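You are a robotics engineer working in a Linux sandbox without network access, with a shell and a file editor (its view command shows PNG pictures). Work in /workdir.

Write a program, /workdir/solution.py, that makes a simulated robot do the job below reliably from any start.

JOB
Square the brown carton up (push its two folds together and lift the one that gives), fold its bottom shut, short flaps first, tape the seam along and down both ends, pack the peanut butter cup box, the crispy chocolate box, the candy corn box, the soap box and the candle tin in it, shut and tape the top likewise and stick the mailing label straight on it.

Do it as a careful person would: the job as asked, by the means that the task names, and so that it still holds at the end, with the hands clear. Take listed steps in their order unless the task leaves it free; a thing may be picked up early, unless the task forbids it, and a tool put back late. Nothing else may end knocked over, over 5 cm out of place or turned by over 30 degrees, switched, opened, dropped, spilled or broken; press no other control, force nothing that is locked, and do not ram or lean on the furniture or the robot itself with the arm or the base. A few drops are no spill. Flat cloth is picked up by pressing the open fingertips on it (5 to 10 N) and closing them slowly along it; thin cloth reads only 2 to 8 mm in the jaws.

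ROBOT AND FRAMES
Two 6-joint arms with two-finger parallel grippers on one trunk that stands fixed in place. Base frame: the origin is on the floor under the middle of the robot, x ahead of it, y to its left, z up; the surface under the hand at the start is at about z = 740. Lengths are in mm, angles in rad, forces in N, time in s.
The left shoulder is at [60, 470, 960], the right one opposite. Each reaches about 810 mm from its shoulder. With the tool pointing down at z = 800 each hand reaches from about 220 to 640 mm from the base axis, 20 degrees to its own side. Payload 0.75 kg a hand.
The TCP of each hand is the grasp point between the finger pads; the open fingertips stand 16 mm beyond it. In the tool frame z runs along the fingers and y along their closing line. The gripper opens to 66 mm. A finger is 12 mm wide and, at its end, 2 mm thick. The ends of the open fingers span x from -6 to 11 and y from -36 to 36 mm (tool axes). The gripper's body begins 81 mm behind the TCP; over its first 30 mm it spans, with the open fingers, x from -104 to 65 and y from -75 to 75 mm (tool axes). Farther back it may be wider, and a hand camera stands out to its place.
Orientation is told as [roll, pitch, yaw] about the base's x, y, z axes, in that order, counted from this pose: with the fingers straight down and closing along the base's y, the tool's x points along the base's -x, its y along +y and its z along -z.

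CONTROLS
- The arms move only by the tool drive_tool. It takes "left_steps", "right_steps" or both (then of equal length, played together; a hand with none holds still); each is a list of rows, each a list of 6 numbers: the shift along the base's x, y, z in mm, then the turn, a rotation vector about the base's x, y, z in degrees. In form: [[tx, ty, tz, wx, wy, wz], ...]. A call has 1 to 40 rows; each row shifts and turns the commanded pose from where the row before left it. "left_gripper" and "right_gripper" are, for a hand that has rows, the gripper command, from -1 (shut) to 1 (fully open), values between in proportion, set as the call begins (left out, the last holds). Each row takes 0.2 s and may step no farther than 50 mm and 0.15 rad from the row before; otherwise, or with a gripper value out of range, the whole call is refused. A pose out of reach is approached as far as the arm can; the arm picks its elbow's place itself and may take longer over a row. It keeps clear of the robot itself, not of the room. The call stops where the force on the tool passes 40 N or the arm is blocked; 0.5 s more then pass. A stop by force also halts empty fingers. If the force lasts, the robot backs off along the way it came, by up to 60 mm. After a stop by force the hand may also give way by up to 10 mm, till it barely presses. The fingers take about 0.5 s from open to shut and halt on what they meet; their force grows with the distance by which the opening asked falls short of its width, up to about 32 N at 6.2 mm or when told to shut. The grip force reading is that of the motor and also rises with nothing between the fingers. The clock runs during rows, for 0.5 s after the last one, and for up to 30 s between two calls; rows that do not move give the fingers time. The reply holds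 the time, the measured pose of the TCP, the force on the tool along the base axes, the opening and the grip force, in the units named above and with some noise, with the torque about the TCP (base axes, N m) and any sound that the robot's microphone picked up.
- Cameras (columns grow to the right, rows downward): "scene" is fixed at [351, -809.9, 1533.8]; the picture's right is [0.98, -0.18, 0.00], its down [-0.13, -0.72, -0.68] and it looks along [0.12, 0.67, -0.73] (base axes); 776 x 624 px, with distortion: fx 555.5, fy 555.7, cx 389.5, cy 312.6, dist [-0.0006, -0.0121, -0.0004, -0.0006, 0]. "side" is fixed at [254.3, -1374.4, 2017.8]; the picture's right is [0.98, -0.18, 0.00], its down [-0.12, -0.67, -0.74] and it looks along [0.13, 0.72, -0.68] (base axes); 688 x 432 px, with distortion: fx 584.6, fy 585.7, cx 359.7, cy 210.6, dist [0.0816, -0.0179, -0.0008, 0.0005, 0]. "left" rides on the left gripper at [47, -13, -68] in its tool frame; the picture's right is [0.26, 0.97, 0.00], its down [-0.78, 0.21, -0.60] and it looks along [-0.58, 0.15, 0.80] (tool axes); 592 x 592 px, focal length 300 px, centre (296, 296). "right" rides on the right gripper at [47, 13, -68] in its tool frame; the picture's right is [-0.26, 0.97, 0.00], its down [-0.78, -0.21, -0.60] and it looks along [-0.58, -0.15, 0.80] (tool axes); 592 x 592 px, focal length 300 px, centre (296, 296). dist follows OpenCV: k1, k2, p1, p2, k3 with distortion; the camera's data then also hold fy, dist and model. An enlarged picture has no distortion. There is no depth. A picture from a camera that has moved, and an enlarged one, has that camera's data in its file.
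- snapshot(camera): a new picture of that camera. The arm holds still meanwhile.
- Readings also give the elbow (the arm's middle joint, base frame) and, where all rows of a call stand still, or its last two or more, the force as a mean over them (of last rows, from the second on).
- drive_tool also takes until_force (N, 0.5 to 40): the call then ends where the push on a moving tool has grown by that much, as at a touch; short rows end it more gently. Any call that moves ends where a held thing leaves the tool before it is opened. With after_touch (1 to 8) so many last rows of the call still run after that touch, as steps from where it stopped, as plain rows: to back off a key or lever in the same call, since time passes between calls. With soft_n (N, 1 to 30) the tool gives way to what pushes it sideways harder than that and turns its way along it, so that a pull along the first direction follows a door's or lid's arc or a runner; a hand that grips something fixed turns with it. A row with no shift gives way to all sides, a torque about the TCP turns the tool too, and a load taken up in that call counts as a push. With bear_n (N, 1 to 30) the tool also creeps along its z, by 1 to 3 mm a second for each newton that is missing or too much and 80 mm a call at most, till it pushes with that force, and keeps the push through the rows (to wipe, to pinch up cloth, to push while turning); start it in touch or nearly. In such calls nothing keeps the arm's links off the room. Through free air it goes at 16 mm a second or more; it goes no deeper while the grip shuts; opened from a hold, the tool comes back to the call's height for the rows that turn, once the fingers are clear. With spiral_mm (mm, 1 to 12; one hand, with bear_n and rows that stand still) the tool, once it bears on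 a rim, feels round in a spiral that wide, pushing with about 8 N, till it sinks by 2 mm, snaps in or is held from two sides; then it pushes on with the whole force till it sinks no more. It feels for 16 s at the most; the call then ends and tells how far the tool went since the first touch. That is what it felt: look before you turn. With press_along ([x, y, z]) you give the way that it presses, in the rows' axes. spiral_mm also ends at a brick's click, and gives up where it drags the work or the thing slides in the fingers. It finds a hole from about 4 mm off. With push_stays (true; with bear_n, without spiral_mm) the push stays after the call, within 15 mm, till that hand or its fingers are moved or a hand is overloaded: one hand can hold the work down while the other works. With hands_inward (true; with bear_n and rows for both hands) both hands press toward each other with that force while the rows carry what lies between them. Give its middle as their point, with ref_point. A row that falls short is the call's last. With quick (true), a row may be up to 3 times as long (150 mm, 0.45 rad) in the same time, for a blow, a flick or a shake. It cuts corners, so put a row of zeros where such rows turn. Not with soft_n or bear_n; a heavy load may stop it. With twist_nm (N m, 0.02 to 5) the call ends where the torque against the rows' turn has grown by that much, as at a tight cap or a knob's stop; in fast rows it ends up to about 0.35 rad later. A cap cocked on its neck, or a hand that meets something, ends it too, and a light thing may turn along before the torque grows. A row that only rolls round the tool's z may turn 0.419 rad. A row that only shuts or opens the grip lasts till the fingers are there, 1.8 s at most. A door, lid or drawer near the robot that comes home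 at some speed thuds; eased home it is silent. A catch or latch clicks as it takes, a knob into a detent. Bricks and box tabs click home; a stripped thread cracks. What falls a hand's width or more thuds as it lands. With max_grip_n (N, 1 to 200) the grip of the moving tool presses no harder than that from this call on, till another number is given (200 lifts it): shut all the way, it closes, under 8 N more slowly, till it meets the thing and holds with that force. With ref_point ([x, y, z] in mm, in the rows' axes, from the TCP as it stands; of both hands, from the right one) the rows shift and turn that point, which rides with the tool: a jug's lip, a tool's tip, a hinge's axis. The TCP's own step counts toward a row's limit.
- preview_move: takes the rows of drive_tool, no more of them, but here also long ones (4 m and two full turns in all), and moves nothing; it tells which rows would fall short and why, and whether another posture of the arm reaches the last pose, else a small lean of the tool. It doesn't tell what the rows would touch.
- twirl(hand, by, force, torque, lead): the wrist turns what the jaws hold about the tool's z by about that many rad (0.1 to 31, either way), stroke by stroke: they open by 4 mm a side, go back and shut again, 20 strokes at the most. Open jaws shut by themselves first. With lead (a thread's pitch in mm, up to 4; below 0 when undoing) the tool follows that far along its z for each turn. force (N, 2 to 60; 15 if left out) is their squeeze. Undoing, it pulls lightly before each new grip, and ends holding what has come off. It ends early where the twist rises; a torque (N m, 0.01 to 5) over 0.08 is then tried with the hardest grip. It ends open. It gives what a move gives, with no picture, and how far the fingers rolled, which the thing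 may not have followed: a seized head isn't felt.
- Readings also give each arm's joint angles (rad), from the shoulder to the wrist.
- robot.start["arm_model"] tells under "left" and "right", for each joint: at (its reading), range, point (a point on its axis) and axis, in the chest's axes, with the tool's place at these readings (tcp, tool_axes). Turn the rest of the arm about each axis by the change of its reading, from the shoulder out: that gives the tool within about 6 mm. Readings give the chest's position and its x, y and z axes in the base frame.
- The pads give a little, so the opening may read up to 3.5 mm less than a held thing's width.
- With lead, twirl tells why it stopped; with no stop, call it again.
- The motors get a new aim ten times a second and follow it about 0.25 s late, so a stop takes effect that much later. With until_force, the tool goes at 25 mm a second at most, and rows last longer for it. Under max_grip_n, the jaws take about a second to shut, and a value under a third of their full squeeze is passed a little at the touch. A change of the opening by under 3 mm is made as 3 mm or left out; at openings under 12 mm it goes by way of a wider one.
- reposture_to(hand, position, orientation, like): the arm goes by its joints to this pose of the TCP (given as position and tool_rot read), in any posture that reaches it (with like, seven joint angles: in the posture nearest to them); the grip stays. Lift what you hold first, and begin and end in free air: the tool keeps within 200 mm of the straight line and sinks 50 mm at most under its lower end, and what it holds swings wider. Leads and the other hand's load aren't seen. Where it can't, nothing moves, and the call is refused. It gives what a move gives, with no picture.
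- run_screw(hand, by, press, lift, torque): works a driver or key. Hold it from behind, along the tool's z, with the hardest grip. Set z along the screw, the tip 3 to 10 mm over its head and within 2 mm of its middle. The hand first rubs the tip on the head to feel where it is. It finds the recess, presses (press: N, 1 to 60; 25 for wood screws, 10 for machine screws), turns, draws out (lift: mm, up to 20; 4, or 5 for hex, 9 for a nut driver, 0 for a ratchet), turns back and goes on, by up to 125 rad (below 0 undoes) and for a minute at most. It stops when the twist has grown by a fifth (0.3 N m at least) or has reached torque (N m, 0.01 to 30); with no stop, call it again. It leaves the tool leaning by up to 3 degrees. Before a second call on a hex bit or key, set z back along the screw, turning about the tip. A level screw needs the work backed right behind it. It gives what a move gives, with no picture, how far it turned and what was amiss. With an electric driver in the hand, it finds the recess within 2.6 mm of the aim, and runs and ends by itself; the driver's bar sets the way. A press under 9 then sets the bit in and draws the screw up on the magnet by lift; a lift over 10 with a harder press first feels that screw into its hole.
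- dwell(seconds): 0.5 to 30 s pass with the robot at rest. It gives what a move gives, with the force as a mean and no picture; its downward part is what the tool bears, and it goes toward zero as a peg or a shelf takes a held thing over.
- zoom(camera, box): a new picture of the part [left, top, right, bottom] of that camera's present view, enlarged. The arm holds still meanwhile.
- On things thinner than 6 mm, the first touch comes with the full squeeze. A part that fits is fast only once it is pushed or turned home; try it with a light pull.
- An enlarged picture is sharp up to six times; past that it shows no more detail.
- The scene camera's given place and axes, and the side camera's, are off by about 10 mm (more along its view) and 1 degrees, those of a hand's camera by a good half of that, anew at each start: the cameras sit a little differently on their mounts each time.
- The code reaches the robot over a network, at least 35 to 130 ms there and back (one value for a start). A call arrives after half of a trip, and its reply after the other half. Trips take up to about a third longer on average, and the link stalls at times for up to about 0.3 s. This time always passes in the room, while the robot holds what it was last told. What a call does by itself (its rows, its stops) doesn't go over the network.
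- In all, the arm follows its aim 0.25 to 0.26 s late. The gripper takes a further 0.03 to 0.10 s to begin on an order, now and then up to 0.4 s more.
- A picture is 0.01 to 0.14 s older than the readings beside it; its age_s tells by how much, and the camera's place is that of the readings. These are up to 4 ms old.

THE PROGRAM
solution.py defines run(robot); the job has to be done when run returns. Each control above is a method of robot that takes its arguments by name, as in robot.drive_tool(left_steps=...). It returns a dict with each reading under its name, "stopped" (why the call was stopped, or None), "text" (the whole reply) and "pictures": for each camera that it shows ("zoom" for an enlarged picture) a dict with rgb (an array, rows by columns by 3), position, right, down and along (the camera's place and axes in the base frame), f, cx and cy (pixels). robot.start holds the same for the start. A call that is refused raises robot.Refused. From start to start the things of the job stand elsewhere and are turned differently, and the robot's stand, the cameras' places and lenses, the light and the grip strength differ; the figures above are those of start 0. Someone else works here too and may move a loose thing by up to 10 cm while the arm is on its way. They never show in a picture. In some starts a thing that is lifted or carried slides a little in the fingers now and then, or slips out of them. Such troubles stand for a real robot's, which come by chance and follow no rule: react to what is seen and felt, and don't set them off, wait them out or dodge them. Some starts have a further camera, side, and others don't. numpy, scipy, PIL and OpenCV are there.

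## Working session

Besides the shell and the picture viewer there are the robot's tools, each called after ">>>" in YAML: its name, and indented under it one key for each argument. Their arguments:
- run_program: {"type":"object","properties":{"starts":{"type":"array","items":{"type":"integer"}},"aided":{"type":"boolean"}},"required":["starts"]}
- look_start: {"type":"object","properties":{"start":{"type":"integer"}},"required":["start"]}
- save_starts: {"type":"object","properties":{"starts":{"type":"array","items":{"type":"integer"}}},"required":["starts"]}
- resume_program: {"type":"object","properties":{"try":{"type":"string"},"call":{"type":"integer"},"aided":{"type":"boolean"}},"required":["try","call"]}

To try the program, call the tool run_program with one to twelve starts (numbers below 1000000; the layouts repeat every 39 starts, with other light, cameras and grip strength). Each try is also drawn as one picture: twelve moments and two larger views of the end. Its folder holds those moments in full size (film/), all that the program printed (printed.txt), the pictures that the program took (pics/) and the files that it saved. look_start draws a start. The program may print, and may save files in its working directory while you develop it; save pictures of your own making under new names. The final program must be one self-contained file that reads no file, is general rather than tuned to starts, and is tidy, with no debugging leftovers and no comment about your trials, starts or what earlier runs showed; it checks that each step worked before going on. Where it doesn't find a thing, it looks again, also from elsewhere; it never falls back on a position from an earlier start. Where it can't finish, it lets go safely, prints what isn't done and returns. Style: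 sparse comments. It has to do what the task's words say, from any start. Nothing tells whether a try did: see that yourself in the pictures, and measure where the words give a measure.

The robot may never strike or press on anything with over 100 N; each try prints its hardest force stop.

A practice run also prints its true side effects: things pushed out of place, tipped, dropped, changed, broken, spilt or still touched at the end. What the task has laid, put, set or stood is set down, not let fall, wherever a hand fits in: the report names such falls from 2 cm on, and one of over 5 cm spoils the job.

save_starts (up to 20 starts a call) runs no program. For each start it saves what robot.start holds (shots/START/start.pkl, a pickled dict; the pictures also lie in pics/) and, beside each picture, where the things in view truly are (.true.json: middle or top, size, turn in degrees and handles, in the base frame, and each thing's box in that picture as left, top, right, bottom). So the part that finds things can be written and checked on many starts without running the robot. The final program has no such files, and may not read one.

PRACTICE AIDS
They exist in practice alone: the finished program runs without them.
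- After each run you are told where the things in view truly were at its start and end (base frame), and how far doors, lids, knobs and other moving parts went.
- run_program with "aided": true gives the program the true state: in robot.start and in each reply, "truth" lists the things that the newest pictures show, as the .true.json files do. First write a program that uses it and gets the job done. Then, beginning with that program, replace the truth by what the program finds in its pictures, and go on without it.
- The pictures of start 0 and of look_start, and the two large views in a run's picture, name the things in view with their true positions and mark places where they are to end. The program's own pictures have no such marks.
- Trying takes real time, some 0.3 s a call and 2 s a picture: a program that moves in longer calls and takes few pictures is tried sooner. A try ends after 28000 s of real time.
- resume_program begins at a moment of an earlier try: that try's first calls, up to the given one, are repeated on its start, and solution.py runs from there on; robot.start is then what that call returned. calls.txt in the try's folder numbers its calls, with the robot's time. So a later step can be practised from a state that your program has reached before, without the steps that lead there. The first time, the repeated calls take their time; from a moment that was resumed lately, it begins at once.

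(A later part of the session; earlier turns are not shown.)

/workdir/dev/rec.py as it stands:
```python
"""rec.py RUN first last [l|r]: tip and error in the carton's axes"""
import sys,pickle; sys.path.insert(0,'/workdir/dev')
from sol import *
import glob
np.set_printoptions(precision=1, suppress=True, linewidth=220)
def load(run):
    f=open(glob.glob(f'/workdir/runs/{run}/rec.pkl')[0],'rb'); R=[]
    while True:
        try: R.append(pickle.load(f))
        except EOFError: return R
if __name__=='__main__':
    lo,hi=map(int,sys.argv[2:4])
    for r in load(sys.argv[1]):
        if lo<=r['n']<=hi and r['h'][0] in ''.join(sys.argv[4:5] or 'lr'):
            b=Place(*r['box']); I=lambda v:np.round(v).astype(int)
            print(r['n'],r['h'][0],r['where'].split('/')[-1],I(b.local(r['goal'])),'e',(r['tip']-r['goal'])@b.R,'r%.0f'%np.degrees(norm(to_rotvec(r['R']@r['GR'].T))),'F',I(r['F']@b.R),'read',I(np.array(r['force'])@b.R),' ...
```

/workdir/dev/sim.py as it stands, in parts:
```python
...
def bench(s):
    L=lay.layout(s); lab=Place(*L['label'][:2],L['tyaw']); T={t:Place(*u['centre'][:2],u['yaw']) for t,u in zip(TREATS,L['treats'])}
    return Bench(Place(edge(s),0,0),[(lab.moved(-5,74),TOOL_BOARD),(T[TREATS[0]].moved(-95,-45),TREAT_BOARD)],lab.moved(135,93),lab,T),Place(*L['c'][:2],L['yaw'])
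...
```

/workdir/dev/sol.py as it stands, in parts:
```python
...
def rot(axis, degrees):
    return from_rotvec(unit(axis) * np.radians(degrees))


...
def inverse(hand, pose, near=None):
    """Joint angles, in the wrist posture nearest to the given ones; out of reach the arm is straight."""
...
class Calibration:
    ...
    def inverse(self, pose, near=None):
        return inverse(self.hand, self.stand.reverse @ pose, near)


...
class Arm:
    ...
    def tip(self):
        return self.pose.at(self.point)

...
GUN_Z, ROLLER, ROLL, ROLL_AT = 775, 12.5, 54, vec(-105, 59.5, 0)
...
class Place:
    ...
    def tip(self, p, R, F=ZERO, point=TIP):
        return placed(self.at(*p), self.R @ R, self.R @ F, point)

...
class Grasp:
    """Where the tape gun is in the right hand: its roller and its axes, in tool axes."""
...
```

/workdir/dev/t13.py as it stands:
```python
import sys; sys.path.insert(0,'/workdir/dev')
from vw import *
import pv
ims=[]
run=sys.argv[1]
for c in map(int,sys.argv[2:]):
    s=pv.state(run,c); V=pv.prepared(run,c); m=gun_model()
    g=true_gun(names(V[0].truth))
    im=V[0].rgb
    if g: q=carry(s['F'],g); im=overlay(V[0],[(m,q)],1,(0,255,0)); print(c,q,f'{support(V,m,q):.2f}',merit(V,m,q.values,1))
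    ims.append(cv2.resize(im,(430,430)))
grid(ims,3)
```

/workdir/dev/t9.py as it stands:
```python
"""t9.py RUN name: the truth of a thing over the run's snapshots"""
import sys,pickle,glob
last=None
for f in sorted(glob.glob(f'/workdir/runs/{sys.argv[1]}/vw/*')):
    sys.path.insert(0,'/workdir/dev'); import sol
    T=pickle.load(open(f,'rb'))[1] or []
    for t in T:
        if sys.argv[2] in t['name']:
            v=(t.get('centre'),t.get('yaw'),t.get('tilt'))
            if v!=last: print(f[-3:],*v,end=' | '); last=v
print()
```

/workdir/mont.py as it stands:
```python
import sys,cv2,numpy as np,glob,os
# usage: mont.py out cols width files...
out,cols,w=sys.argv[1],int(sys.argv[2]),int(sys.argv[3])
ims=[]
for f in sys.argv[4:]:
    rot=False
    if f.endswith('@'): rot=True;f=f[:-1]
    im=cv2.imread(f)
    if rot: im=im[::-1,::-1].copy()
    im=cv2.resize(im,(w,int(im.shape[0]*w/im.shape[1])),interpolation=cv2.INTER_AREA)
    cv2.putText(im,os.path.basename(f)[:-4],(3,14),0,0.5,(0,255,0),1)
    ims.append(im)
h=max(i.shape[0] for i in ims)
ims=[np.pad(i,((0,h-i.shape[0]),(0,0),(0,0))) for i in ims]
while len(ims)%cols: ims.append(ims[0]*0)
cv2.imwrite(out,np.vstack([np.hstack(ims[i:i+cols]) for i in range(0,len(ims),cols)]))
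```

View /workdir/v/a.png

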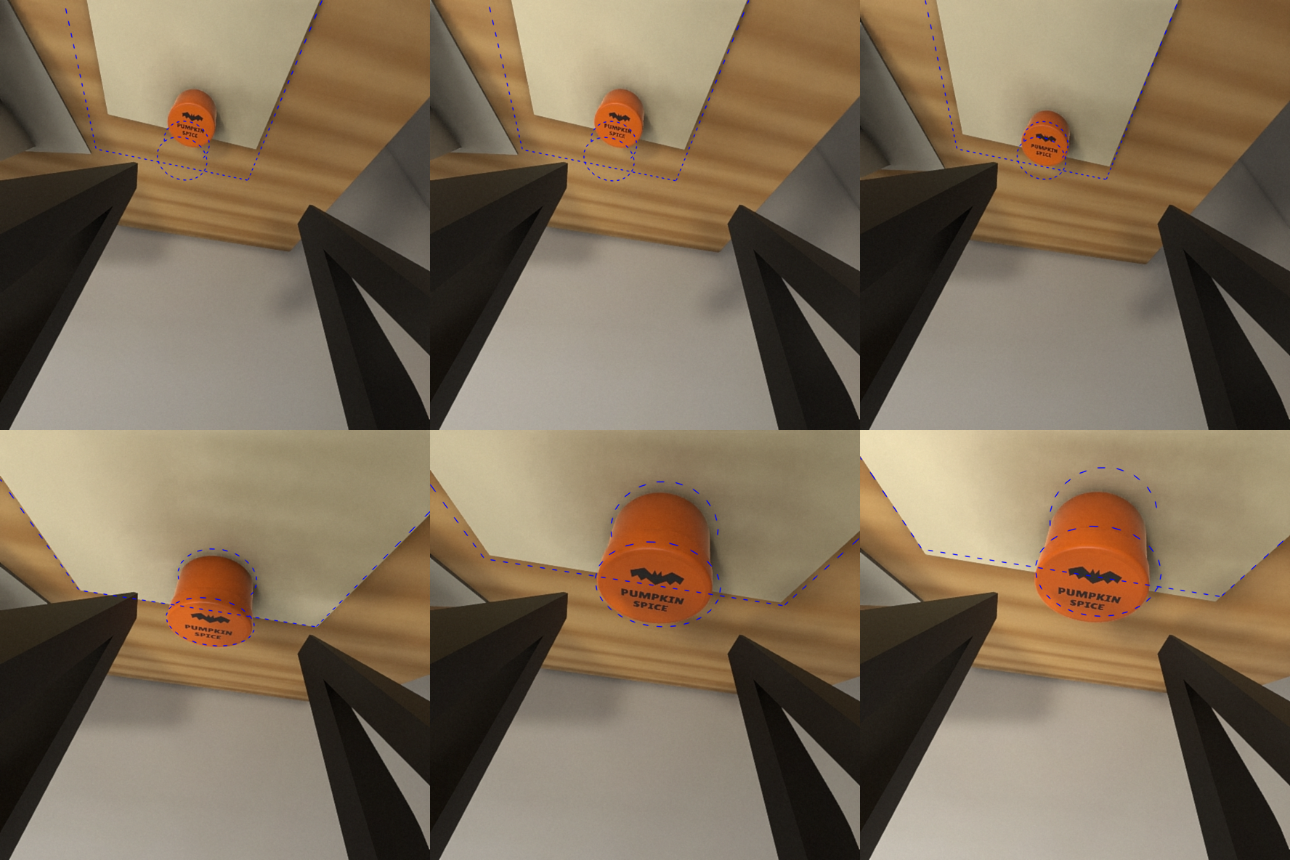

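```bash
cd /workdir && ./py dev/t13.py 107_start41 412 414 443 445 467 480; cat > dev/t14.py <<'E'
import sys; sys.path.insert(0,'/workdir/dev')
from sim import *
G=Grasp(); seen=set()
for n in range(39):
    B,flat=bench(n); g=B.gun; o=''
    for cant in range(0,18,2):
        handle=G.ON_HANDLE.p
        q=inverse('right',g.tip(handle + GUN_Z* Z, rot(X, -cant) @ G.R.T, point=G.roller + G.R @ handle))
        o+=f' {q[3]%(2*np.pi):.2f}/{q[4]:.2f}'
    if float(o[1:5])<3.7: print(n,g,o)
E
./py dev/t14.py
```

```text
412 (623.7, -425.5) turned 10.0 0.61 [81.7]
414 (623.7, -425.5) turned 10.0 0.70 [54.1]
443 (626.6, -434.7) turned 2.0 0.31 [5.7]
445 (626.6, -434.7) turned 2.0 0.62 [57.5]
467 (626.6, -434.7) turned 2.0 0.56 [45.7]
480 (626.6, -434.7) turned 2.0 0.72 [56.6]
2 (604.8, -419.9) turned 11.0  3.01/0.43 3.11/0.43 3.21/0.44 3.30/0.44 3.39/0.45 3.48/0.47 3.57/0.49 3.64/0.50 3.72/0.53
7 (580.2, -390.8) turned 4.0  3.61/0.47 3.70/0.47 3.80/0.48 3.88/0.49 3.97/0.50 4.04/0.52 4.12/0.53 4.18/0.55 4.24/0.58
9 (603.9, -338.6) turned 17.0  3.14/0.40 3.25/0.40 3.35/0.40 3.45/0.41 3.55/0.43 3.63/0.44 3.72/0.46 3.79/0.48 3.86/0.50
13 (596.7, -375.1) turned 8.0  3.47/0.42 3.57/0.43 3.67/0.44 3.76/0.45 3.85/0.46 3.93/0.48 4.00/0.50 4.07/0.52 4.14/0.54
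20 (594.6, -471.1) turned -5.0  3.63/0.45 3.73/0.45 3.82/0.46 3.91/0.47 3.99/0.49 4.07/0.50 4.14/0.52 4.21/0.54 4.27/0.57
27 (599.7, -357.1) turned 8.0  3.58/0.41 3.68/0.41 3.78/0.42 3.87/0.44 3.96/0.45 4.04/0.47 4.11/0.49 4.18/0.51 4.24/0.54
38 (595.5, -366.4) turned 6.0  3.65/0.42 3.74/0.43 3.84/0.44 3.93/0.45 4.01/0.47 4.09/0.48 4.16/0.51 4.23/0.53 4.29/0.55
```

View /workdir/v/a.png

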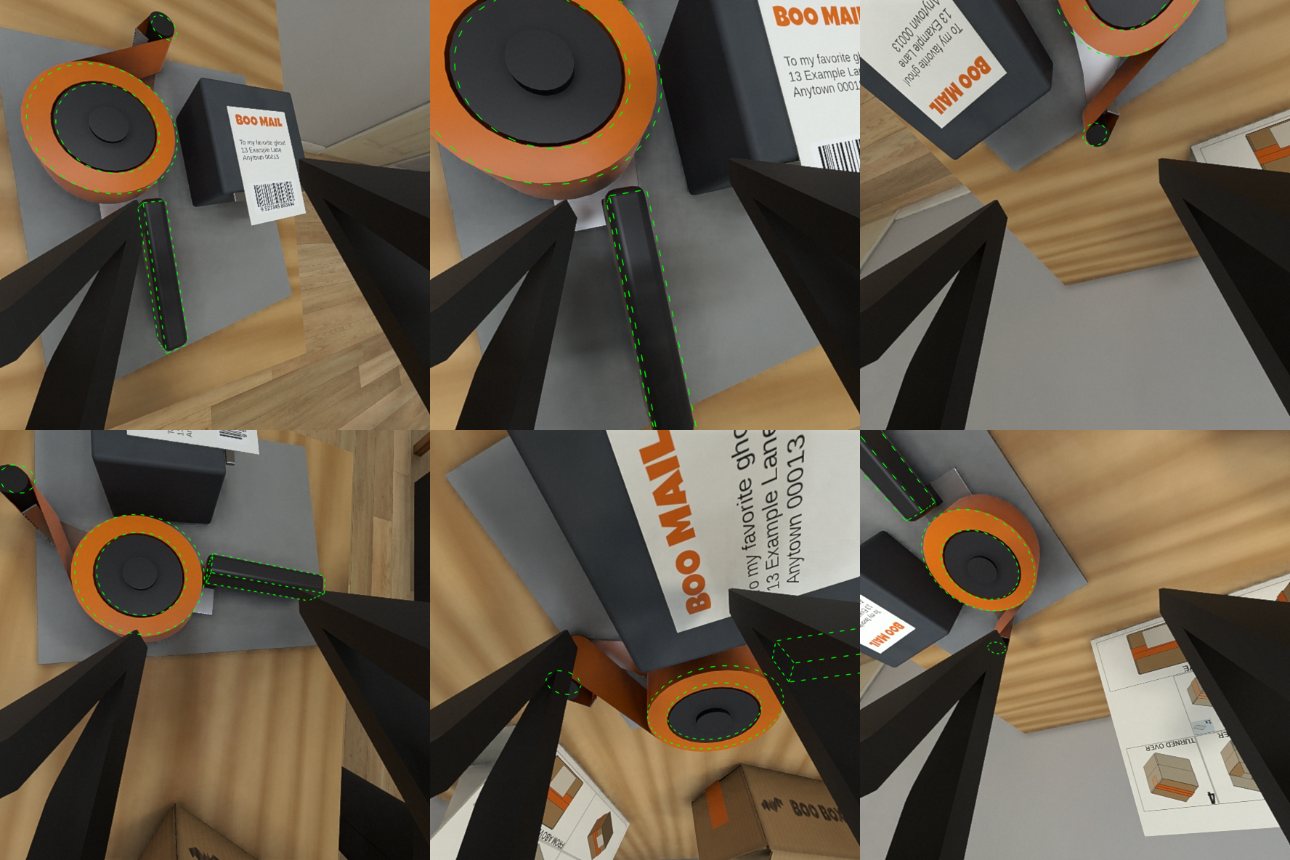

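```bash
cd /workdir && ./py dev/t9.py 107_start87 "mailing label"; ./py dev/rec.py 107_start87 119 145 r q | cut -c1-150; ./py dev/rec.py 107_start87 504 520 r q; ./py dev/pv.py 107_start87 3 430 125 126 159 503 506 533
```

```text
004 [502.0, -467.0, 821.0] -73.0 0 | 126 [502.0, -467.0, 821.0] -74.0 0 | 144 [515.0, -476.0, 821.0] -86.0 0 | 517 [352.0, -57.0, 892.0] 62.0 43 | 533 [382.0, -61.0, 846.0] 58.0 0 | 
119 r take_gun [-265 -195  756] e [ 1.8 -1.9  3. ] r1 F [0 0 0] read [-1  1 11] o50 [  43   42  244 -270   47  -47] 
120 r take_gun [-265 -195  756] e [ 1.9 -2.   3. ] r2 F [0 0 0] read [-1  1 14] o50 [  43   42  244 -271   48  -46] 
121 r take_gun [-265 -195  756] e [ 1.4 -1.9  2.5] r2 F [0 0 0] read [-1  1 16] o49 [  43   43  245 -271   50  -45] 
122 r take_gun [-265 -195  756] e [ 1.  -0.3  0.8] r3 F [0 0 0] read [ 1  0 14] o24 [  43   43  245 -272   50  -42] 
123 r take_gun [-267 -198  907] e [-1.2  3.  -6. ] r0 F [0 0 0] read [ 1  0 -7] o22 [  65    2  237 -142   70 -191] 
124 r run_tape [ -32 -219 1029] e [ 1.5  0.3 -2.1] r1 F [0 0 0] read [-2  5 -8] o27 [ 50  45 112  14 105 -90] 
125 r run_tape [  18 -208 1069] e [ 1.4 -0.4 -0.4] r0 F [0 0 0] read [-5  4 -6] o22 [ 48  53  96  46 102 -74] 
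128 r return_gun [-227 -214  968] e [10.4  7.4  4.3] r2 F [0 0 0] read [ 8  0 -2] o23 [  66    3  199  -91   89 -187] 
129 r return_gun [-268 -199  938] e [28.2 23.6  6. ] r6 F [0 0 0] read [10  8  0] o28 [  75   -6  230 -131   78 -204] 
130 r return_gun [-266 -197  806] e [-1.4 -4.1  2.3] r3 F [0 0 0] read [-1  1  2] o22 [  50   25  243 -208   44 -107] 
131 r return_gun [-266 -197  806] e [-1.3 -2.7  1.1] r3 F [0 0 0] read [ 1 -2  3] o22 [  51   26  244 -209   46 -104] 
132 r return_gun [-266 -197  806] e [-0.9 -2.2  0.4] r4 F [0 0 0] read [ 0 -3  3] o22 [  51   26  244 -209   46 -103] 
133 r return_gun [-266 -197  806] e [-0.9  0.2 -0.8] r4 F [0 0 0] read [-1 -2  2] o22 [  52   26  244 -208   47 -103] 
134 r return_gun [-265 -196  758] e [1.9 0.7 3.6] r3 F [0 0 0] read [-4  3  9] o22 [  45   42  245 -262   49  -49] 
135 r return_gun [-265 -196  758] e [0.9 0.9 1.4] r3 F [0 0 0] read [-1 -1  9] o22 [  45   42  245 -263   49  -48] 
136 r return_gun [-265 -196  758] e [ 0.   3.5 -2.7] r1 F [0 0 0] read [ 1 -1  3] o52 [  45   43  245 -263   48  -51] 
137 r return_gun [-267 -198  877] e [ 1.2  6.8 -3.3] r0 F [0 0 0] read [-1 -1 -4] o52 [  62    7  240 -151   61 -174] 
138 r let_go [-267 -198  877] e [-2.   0.4 -1.3] r0 F [0 0 0] read [ 0  1 -2] o52 [  60    7  239 -151   60 -178] 
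139 r let_go [-267 -198  877] e [-0.1 -0.1  0.8] r0 F [0 0 0] read [ 2  0 -1] o66 [  60    6  239 -150   60 -178] 
140 r let_go [-272 -180  904] e [-0.5 -0.4 -0.8] r0 F [0 0 0] read [ 3 -2 -2] o66 [  65   -4  240 -134   65 -193] 
141 r rise [-272 -180 1008] e [-2.3  0.8 -1.2] r0 F [0 0 0] read [ 0  0 -2] o66 [  65  -26  222  -94   86 -246] 
142 r rise [-272 -180 1008] e [-1.6  0.9  0.8] r0 F [0 0 0] read [ 0  0 -2] o66 [  65  -27  222  -93   86 -247] 
143 r inspect [-173  -30 1123] e [-0.8  0.4 -0.9] r0 F [0 0 0] read [-4  1 -2] o66 [ 73 -18 158   8 134 -34] 
505 r seek [-370 -301  992] e [-1.1 -1.6 -2. ] r0 F [0 0 0] read [ 2 -4  1] o66 [ -7   5 171  -1 124 -29] 
507 r approach [-423 -298  932] e [2.6 0.2 4.3] r1 F [0 0 0] read [2 0 1] o51 [  32    6  222 -120  111 -187] 
508 r approach [-364 -279  924] e [ 0.4 -0.9  3.9] r1 F [0 0 0] read [-1  0  2] o51 [  48    8  244 -174  105 -258] 
509 r approach [-364 -279  833] e [ 0.7  0.1 -1. ] r0 F [0 0 0] read [-2  1  2] o51 [  49   44  244 -193  113 -218] 
510 r label [-343 -307  831] e [-0.4  0.9 -1.1] r0 F [0 0 0] read [-2  2  2] o51 [  44   48  233 -194  108 -227] 
511 r label [-343 -307  831] e [ 1.3 -2.   1.7] r1 F [0 0 0] read [-2  4  7] o0 [  44   48  232 -194  109 -226] 
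512 r label [-335 -318  948] e [-0.2  0.  -3. ] r0 F [0 0 0] read [ 1  1 -3] o0 [  42   14  226 -170  100 -274] 
513 r label [-40 -16 952] e [0.5 0.3 1. ] r0 F [0 0 0] read [-2  0  0] o0 [ 53  48 167 129 118 -82] 
514 r label [-40 -16 923] e [ 0.4  0.7 -1.4] r0 F [0 0 0] read [ 0 -1  2] o0 [ 53  54 170 132 117 -90] 
515 r label [-40 -16 923] e [-0.3  0.9 -2.3] r0 F [0 0 0] read [ 3 -1 -2] o0 [ 53  54 170 132 117 -90] 
516 r label [-40 -16 923] e [0.3 0.8 0. ] r1 F [0 0 0] read [ 0 -1 -2] o0 [ 53  54 168 131 118 -89] 
519 r label [-31 -24 928] e [-0.9 -0.8 -0.7] r0 F [0 0 0] read [ 4 -3 -2] o0 [ 52  53 171 138 113 -93] 
520 r label [-31 -48 864] e [ 0.7 -1.9  2.4] r0 F [0 0 0] read [-4  3  1] o0 [  47   69  165  141  116 -106] Traceback (most recent call last):
  File "/workdir/dev/pv.py", line 23, in <module>
    else: subprocess.run(['python3','/workdir/mont.py','/workdir/v/a.png',sys.argv[2],sys.argv[3]]+[F[int(c)] for c in sys.argv[4:]])
                                                                                                    ~^^^^^^^^
KeyError: 125
```

View /workdir/v/a.png

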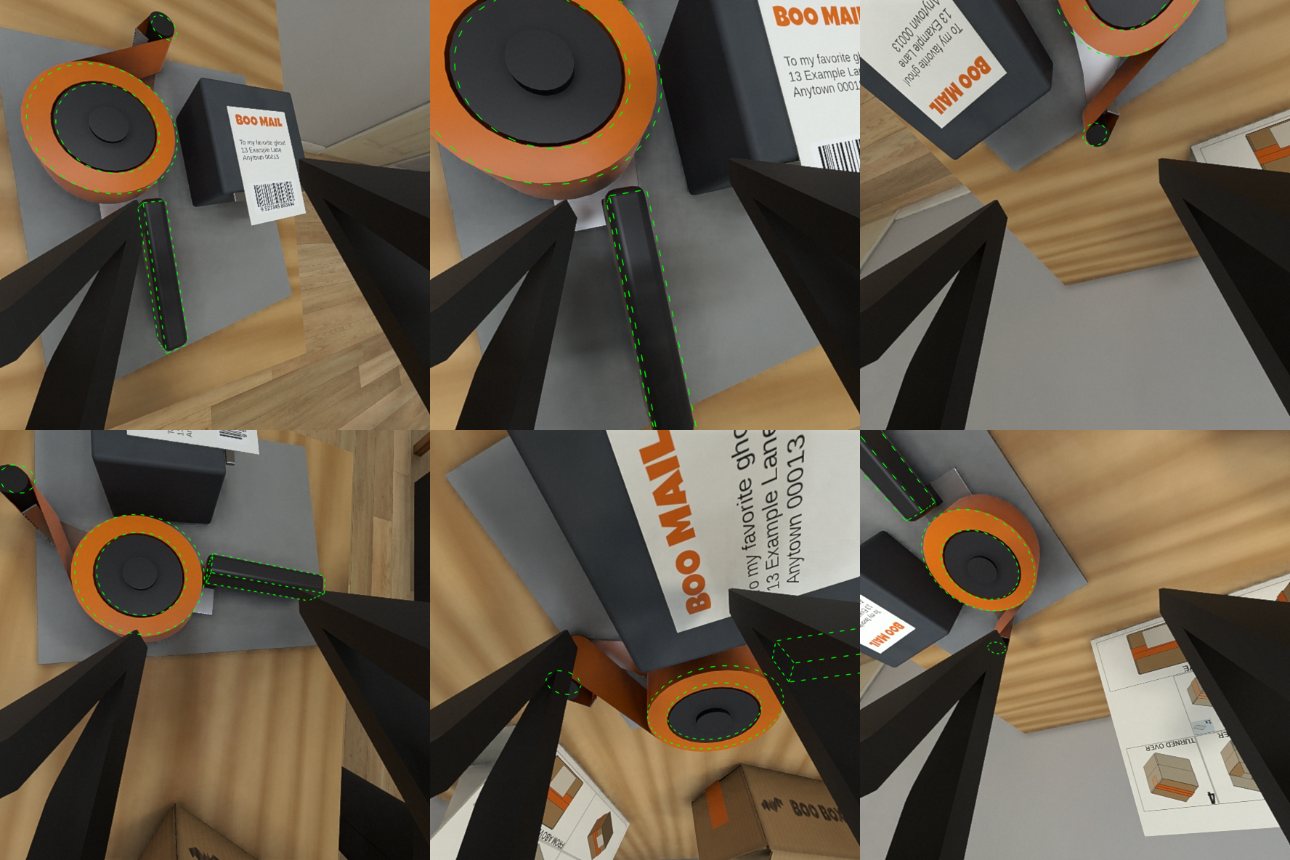

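```bash
cd /workdir && ls && wc -l src/*.py
```

```text
build.py
dev
exp
last.sh
lg
mont.py
pics
py
runs
sh.sh
shots
solution.py
src
src_aided_bak
src_bak_0200
start0
v
  201 src/a_geometry.py
  163 src/b_rig.py
   72 src/c1_things.py
  172 src/c2_vision.py
  200 src/c3_models.py
  244 src/d_paths.py
   96 src/e2_finding.py
  146 src/e_plan.py
  613 src/f_job.py
 1907 total
```

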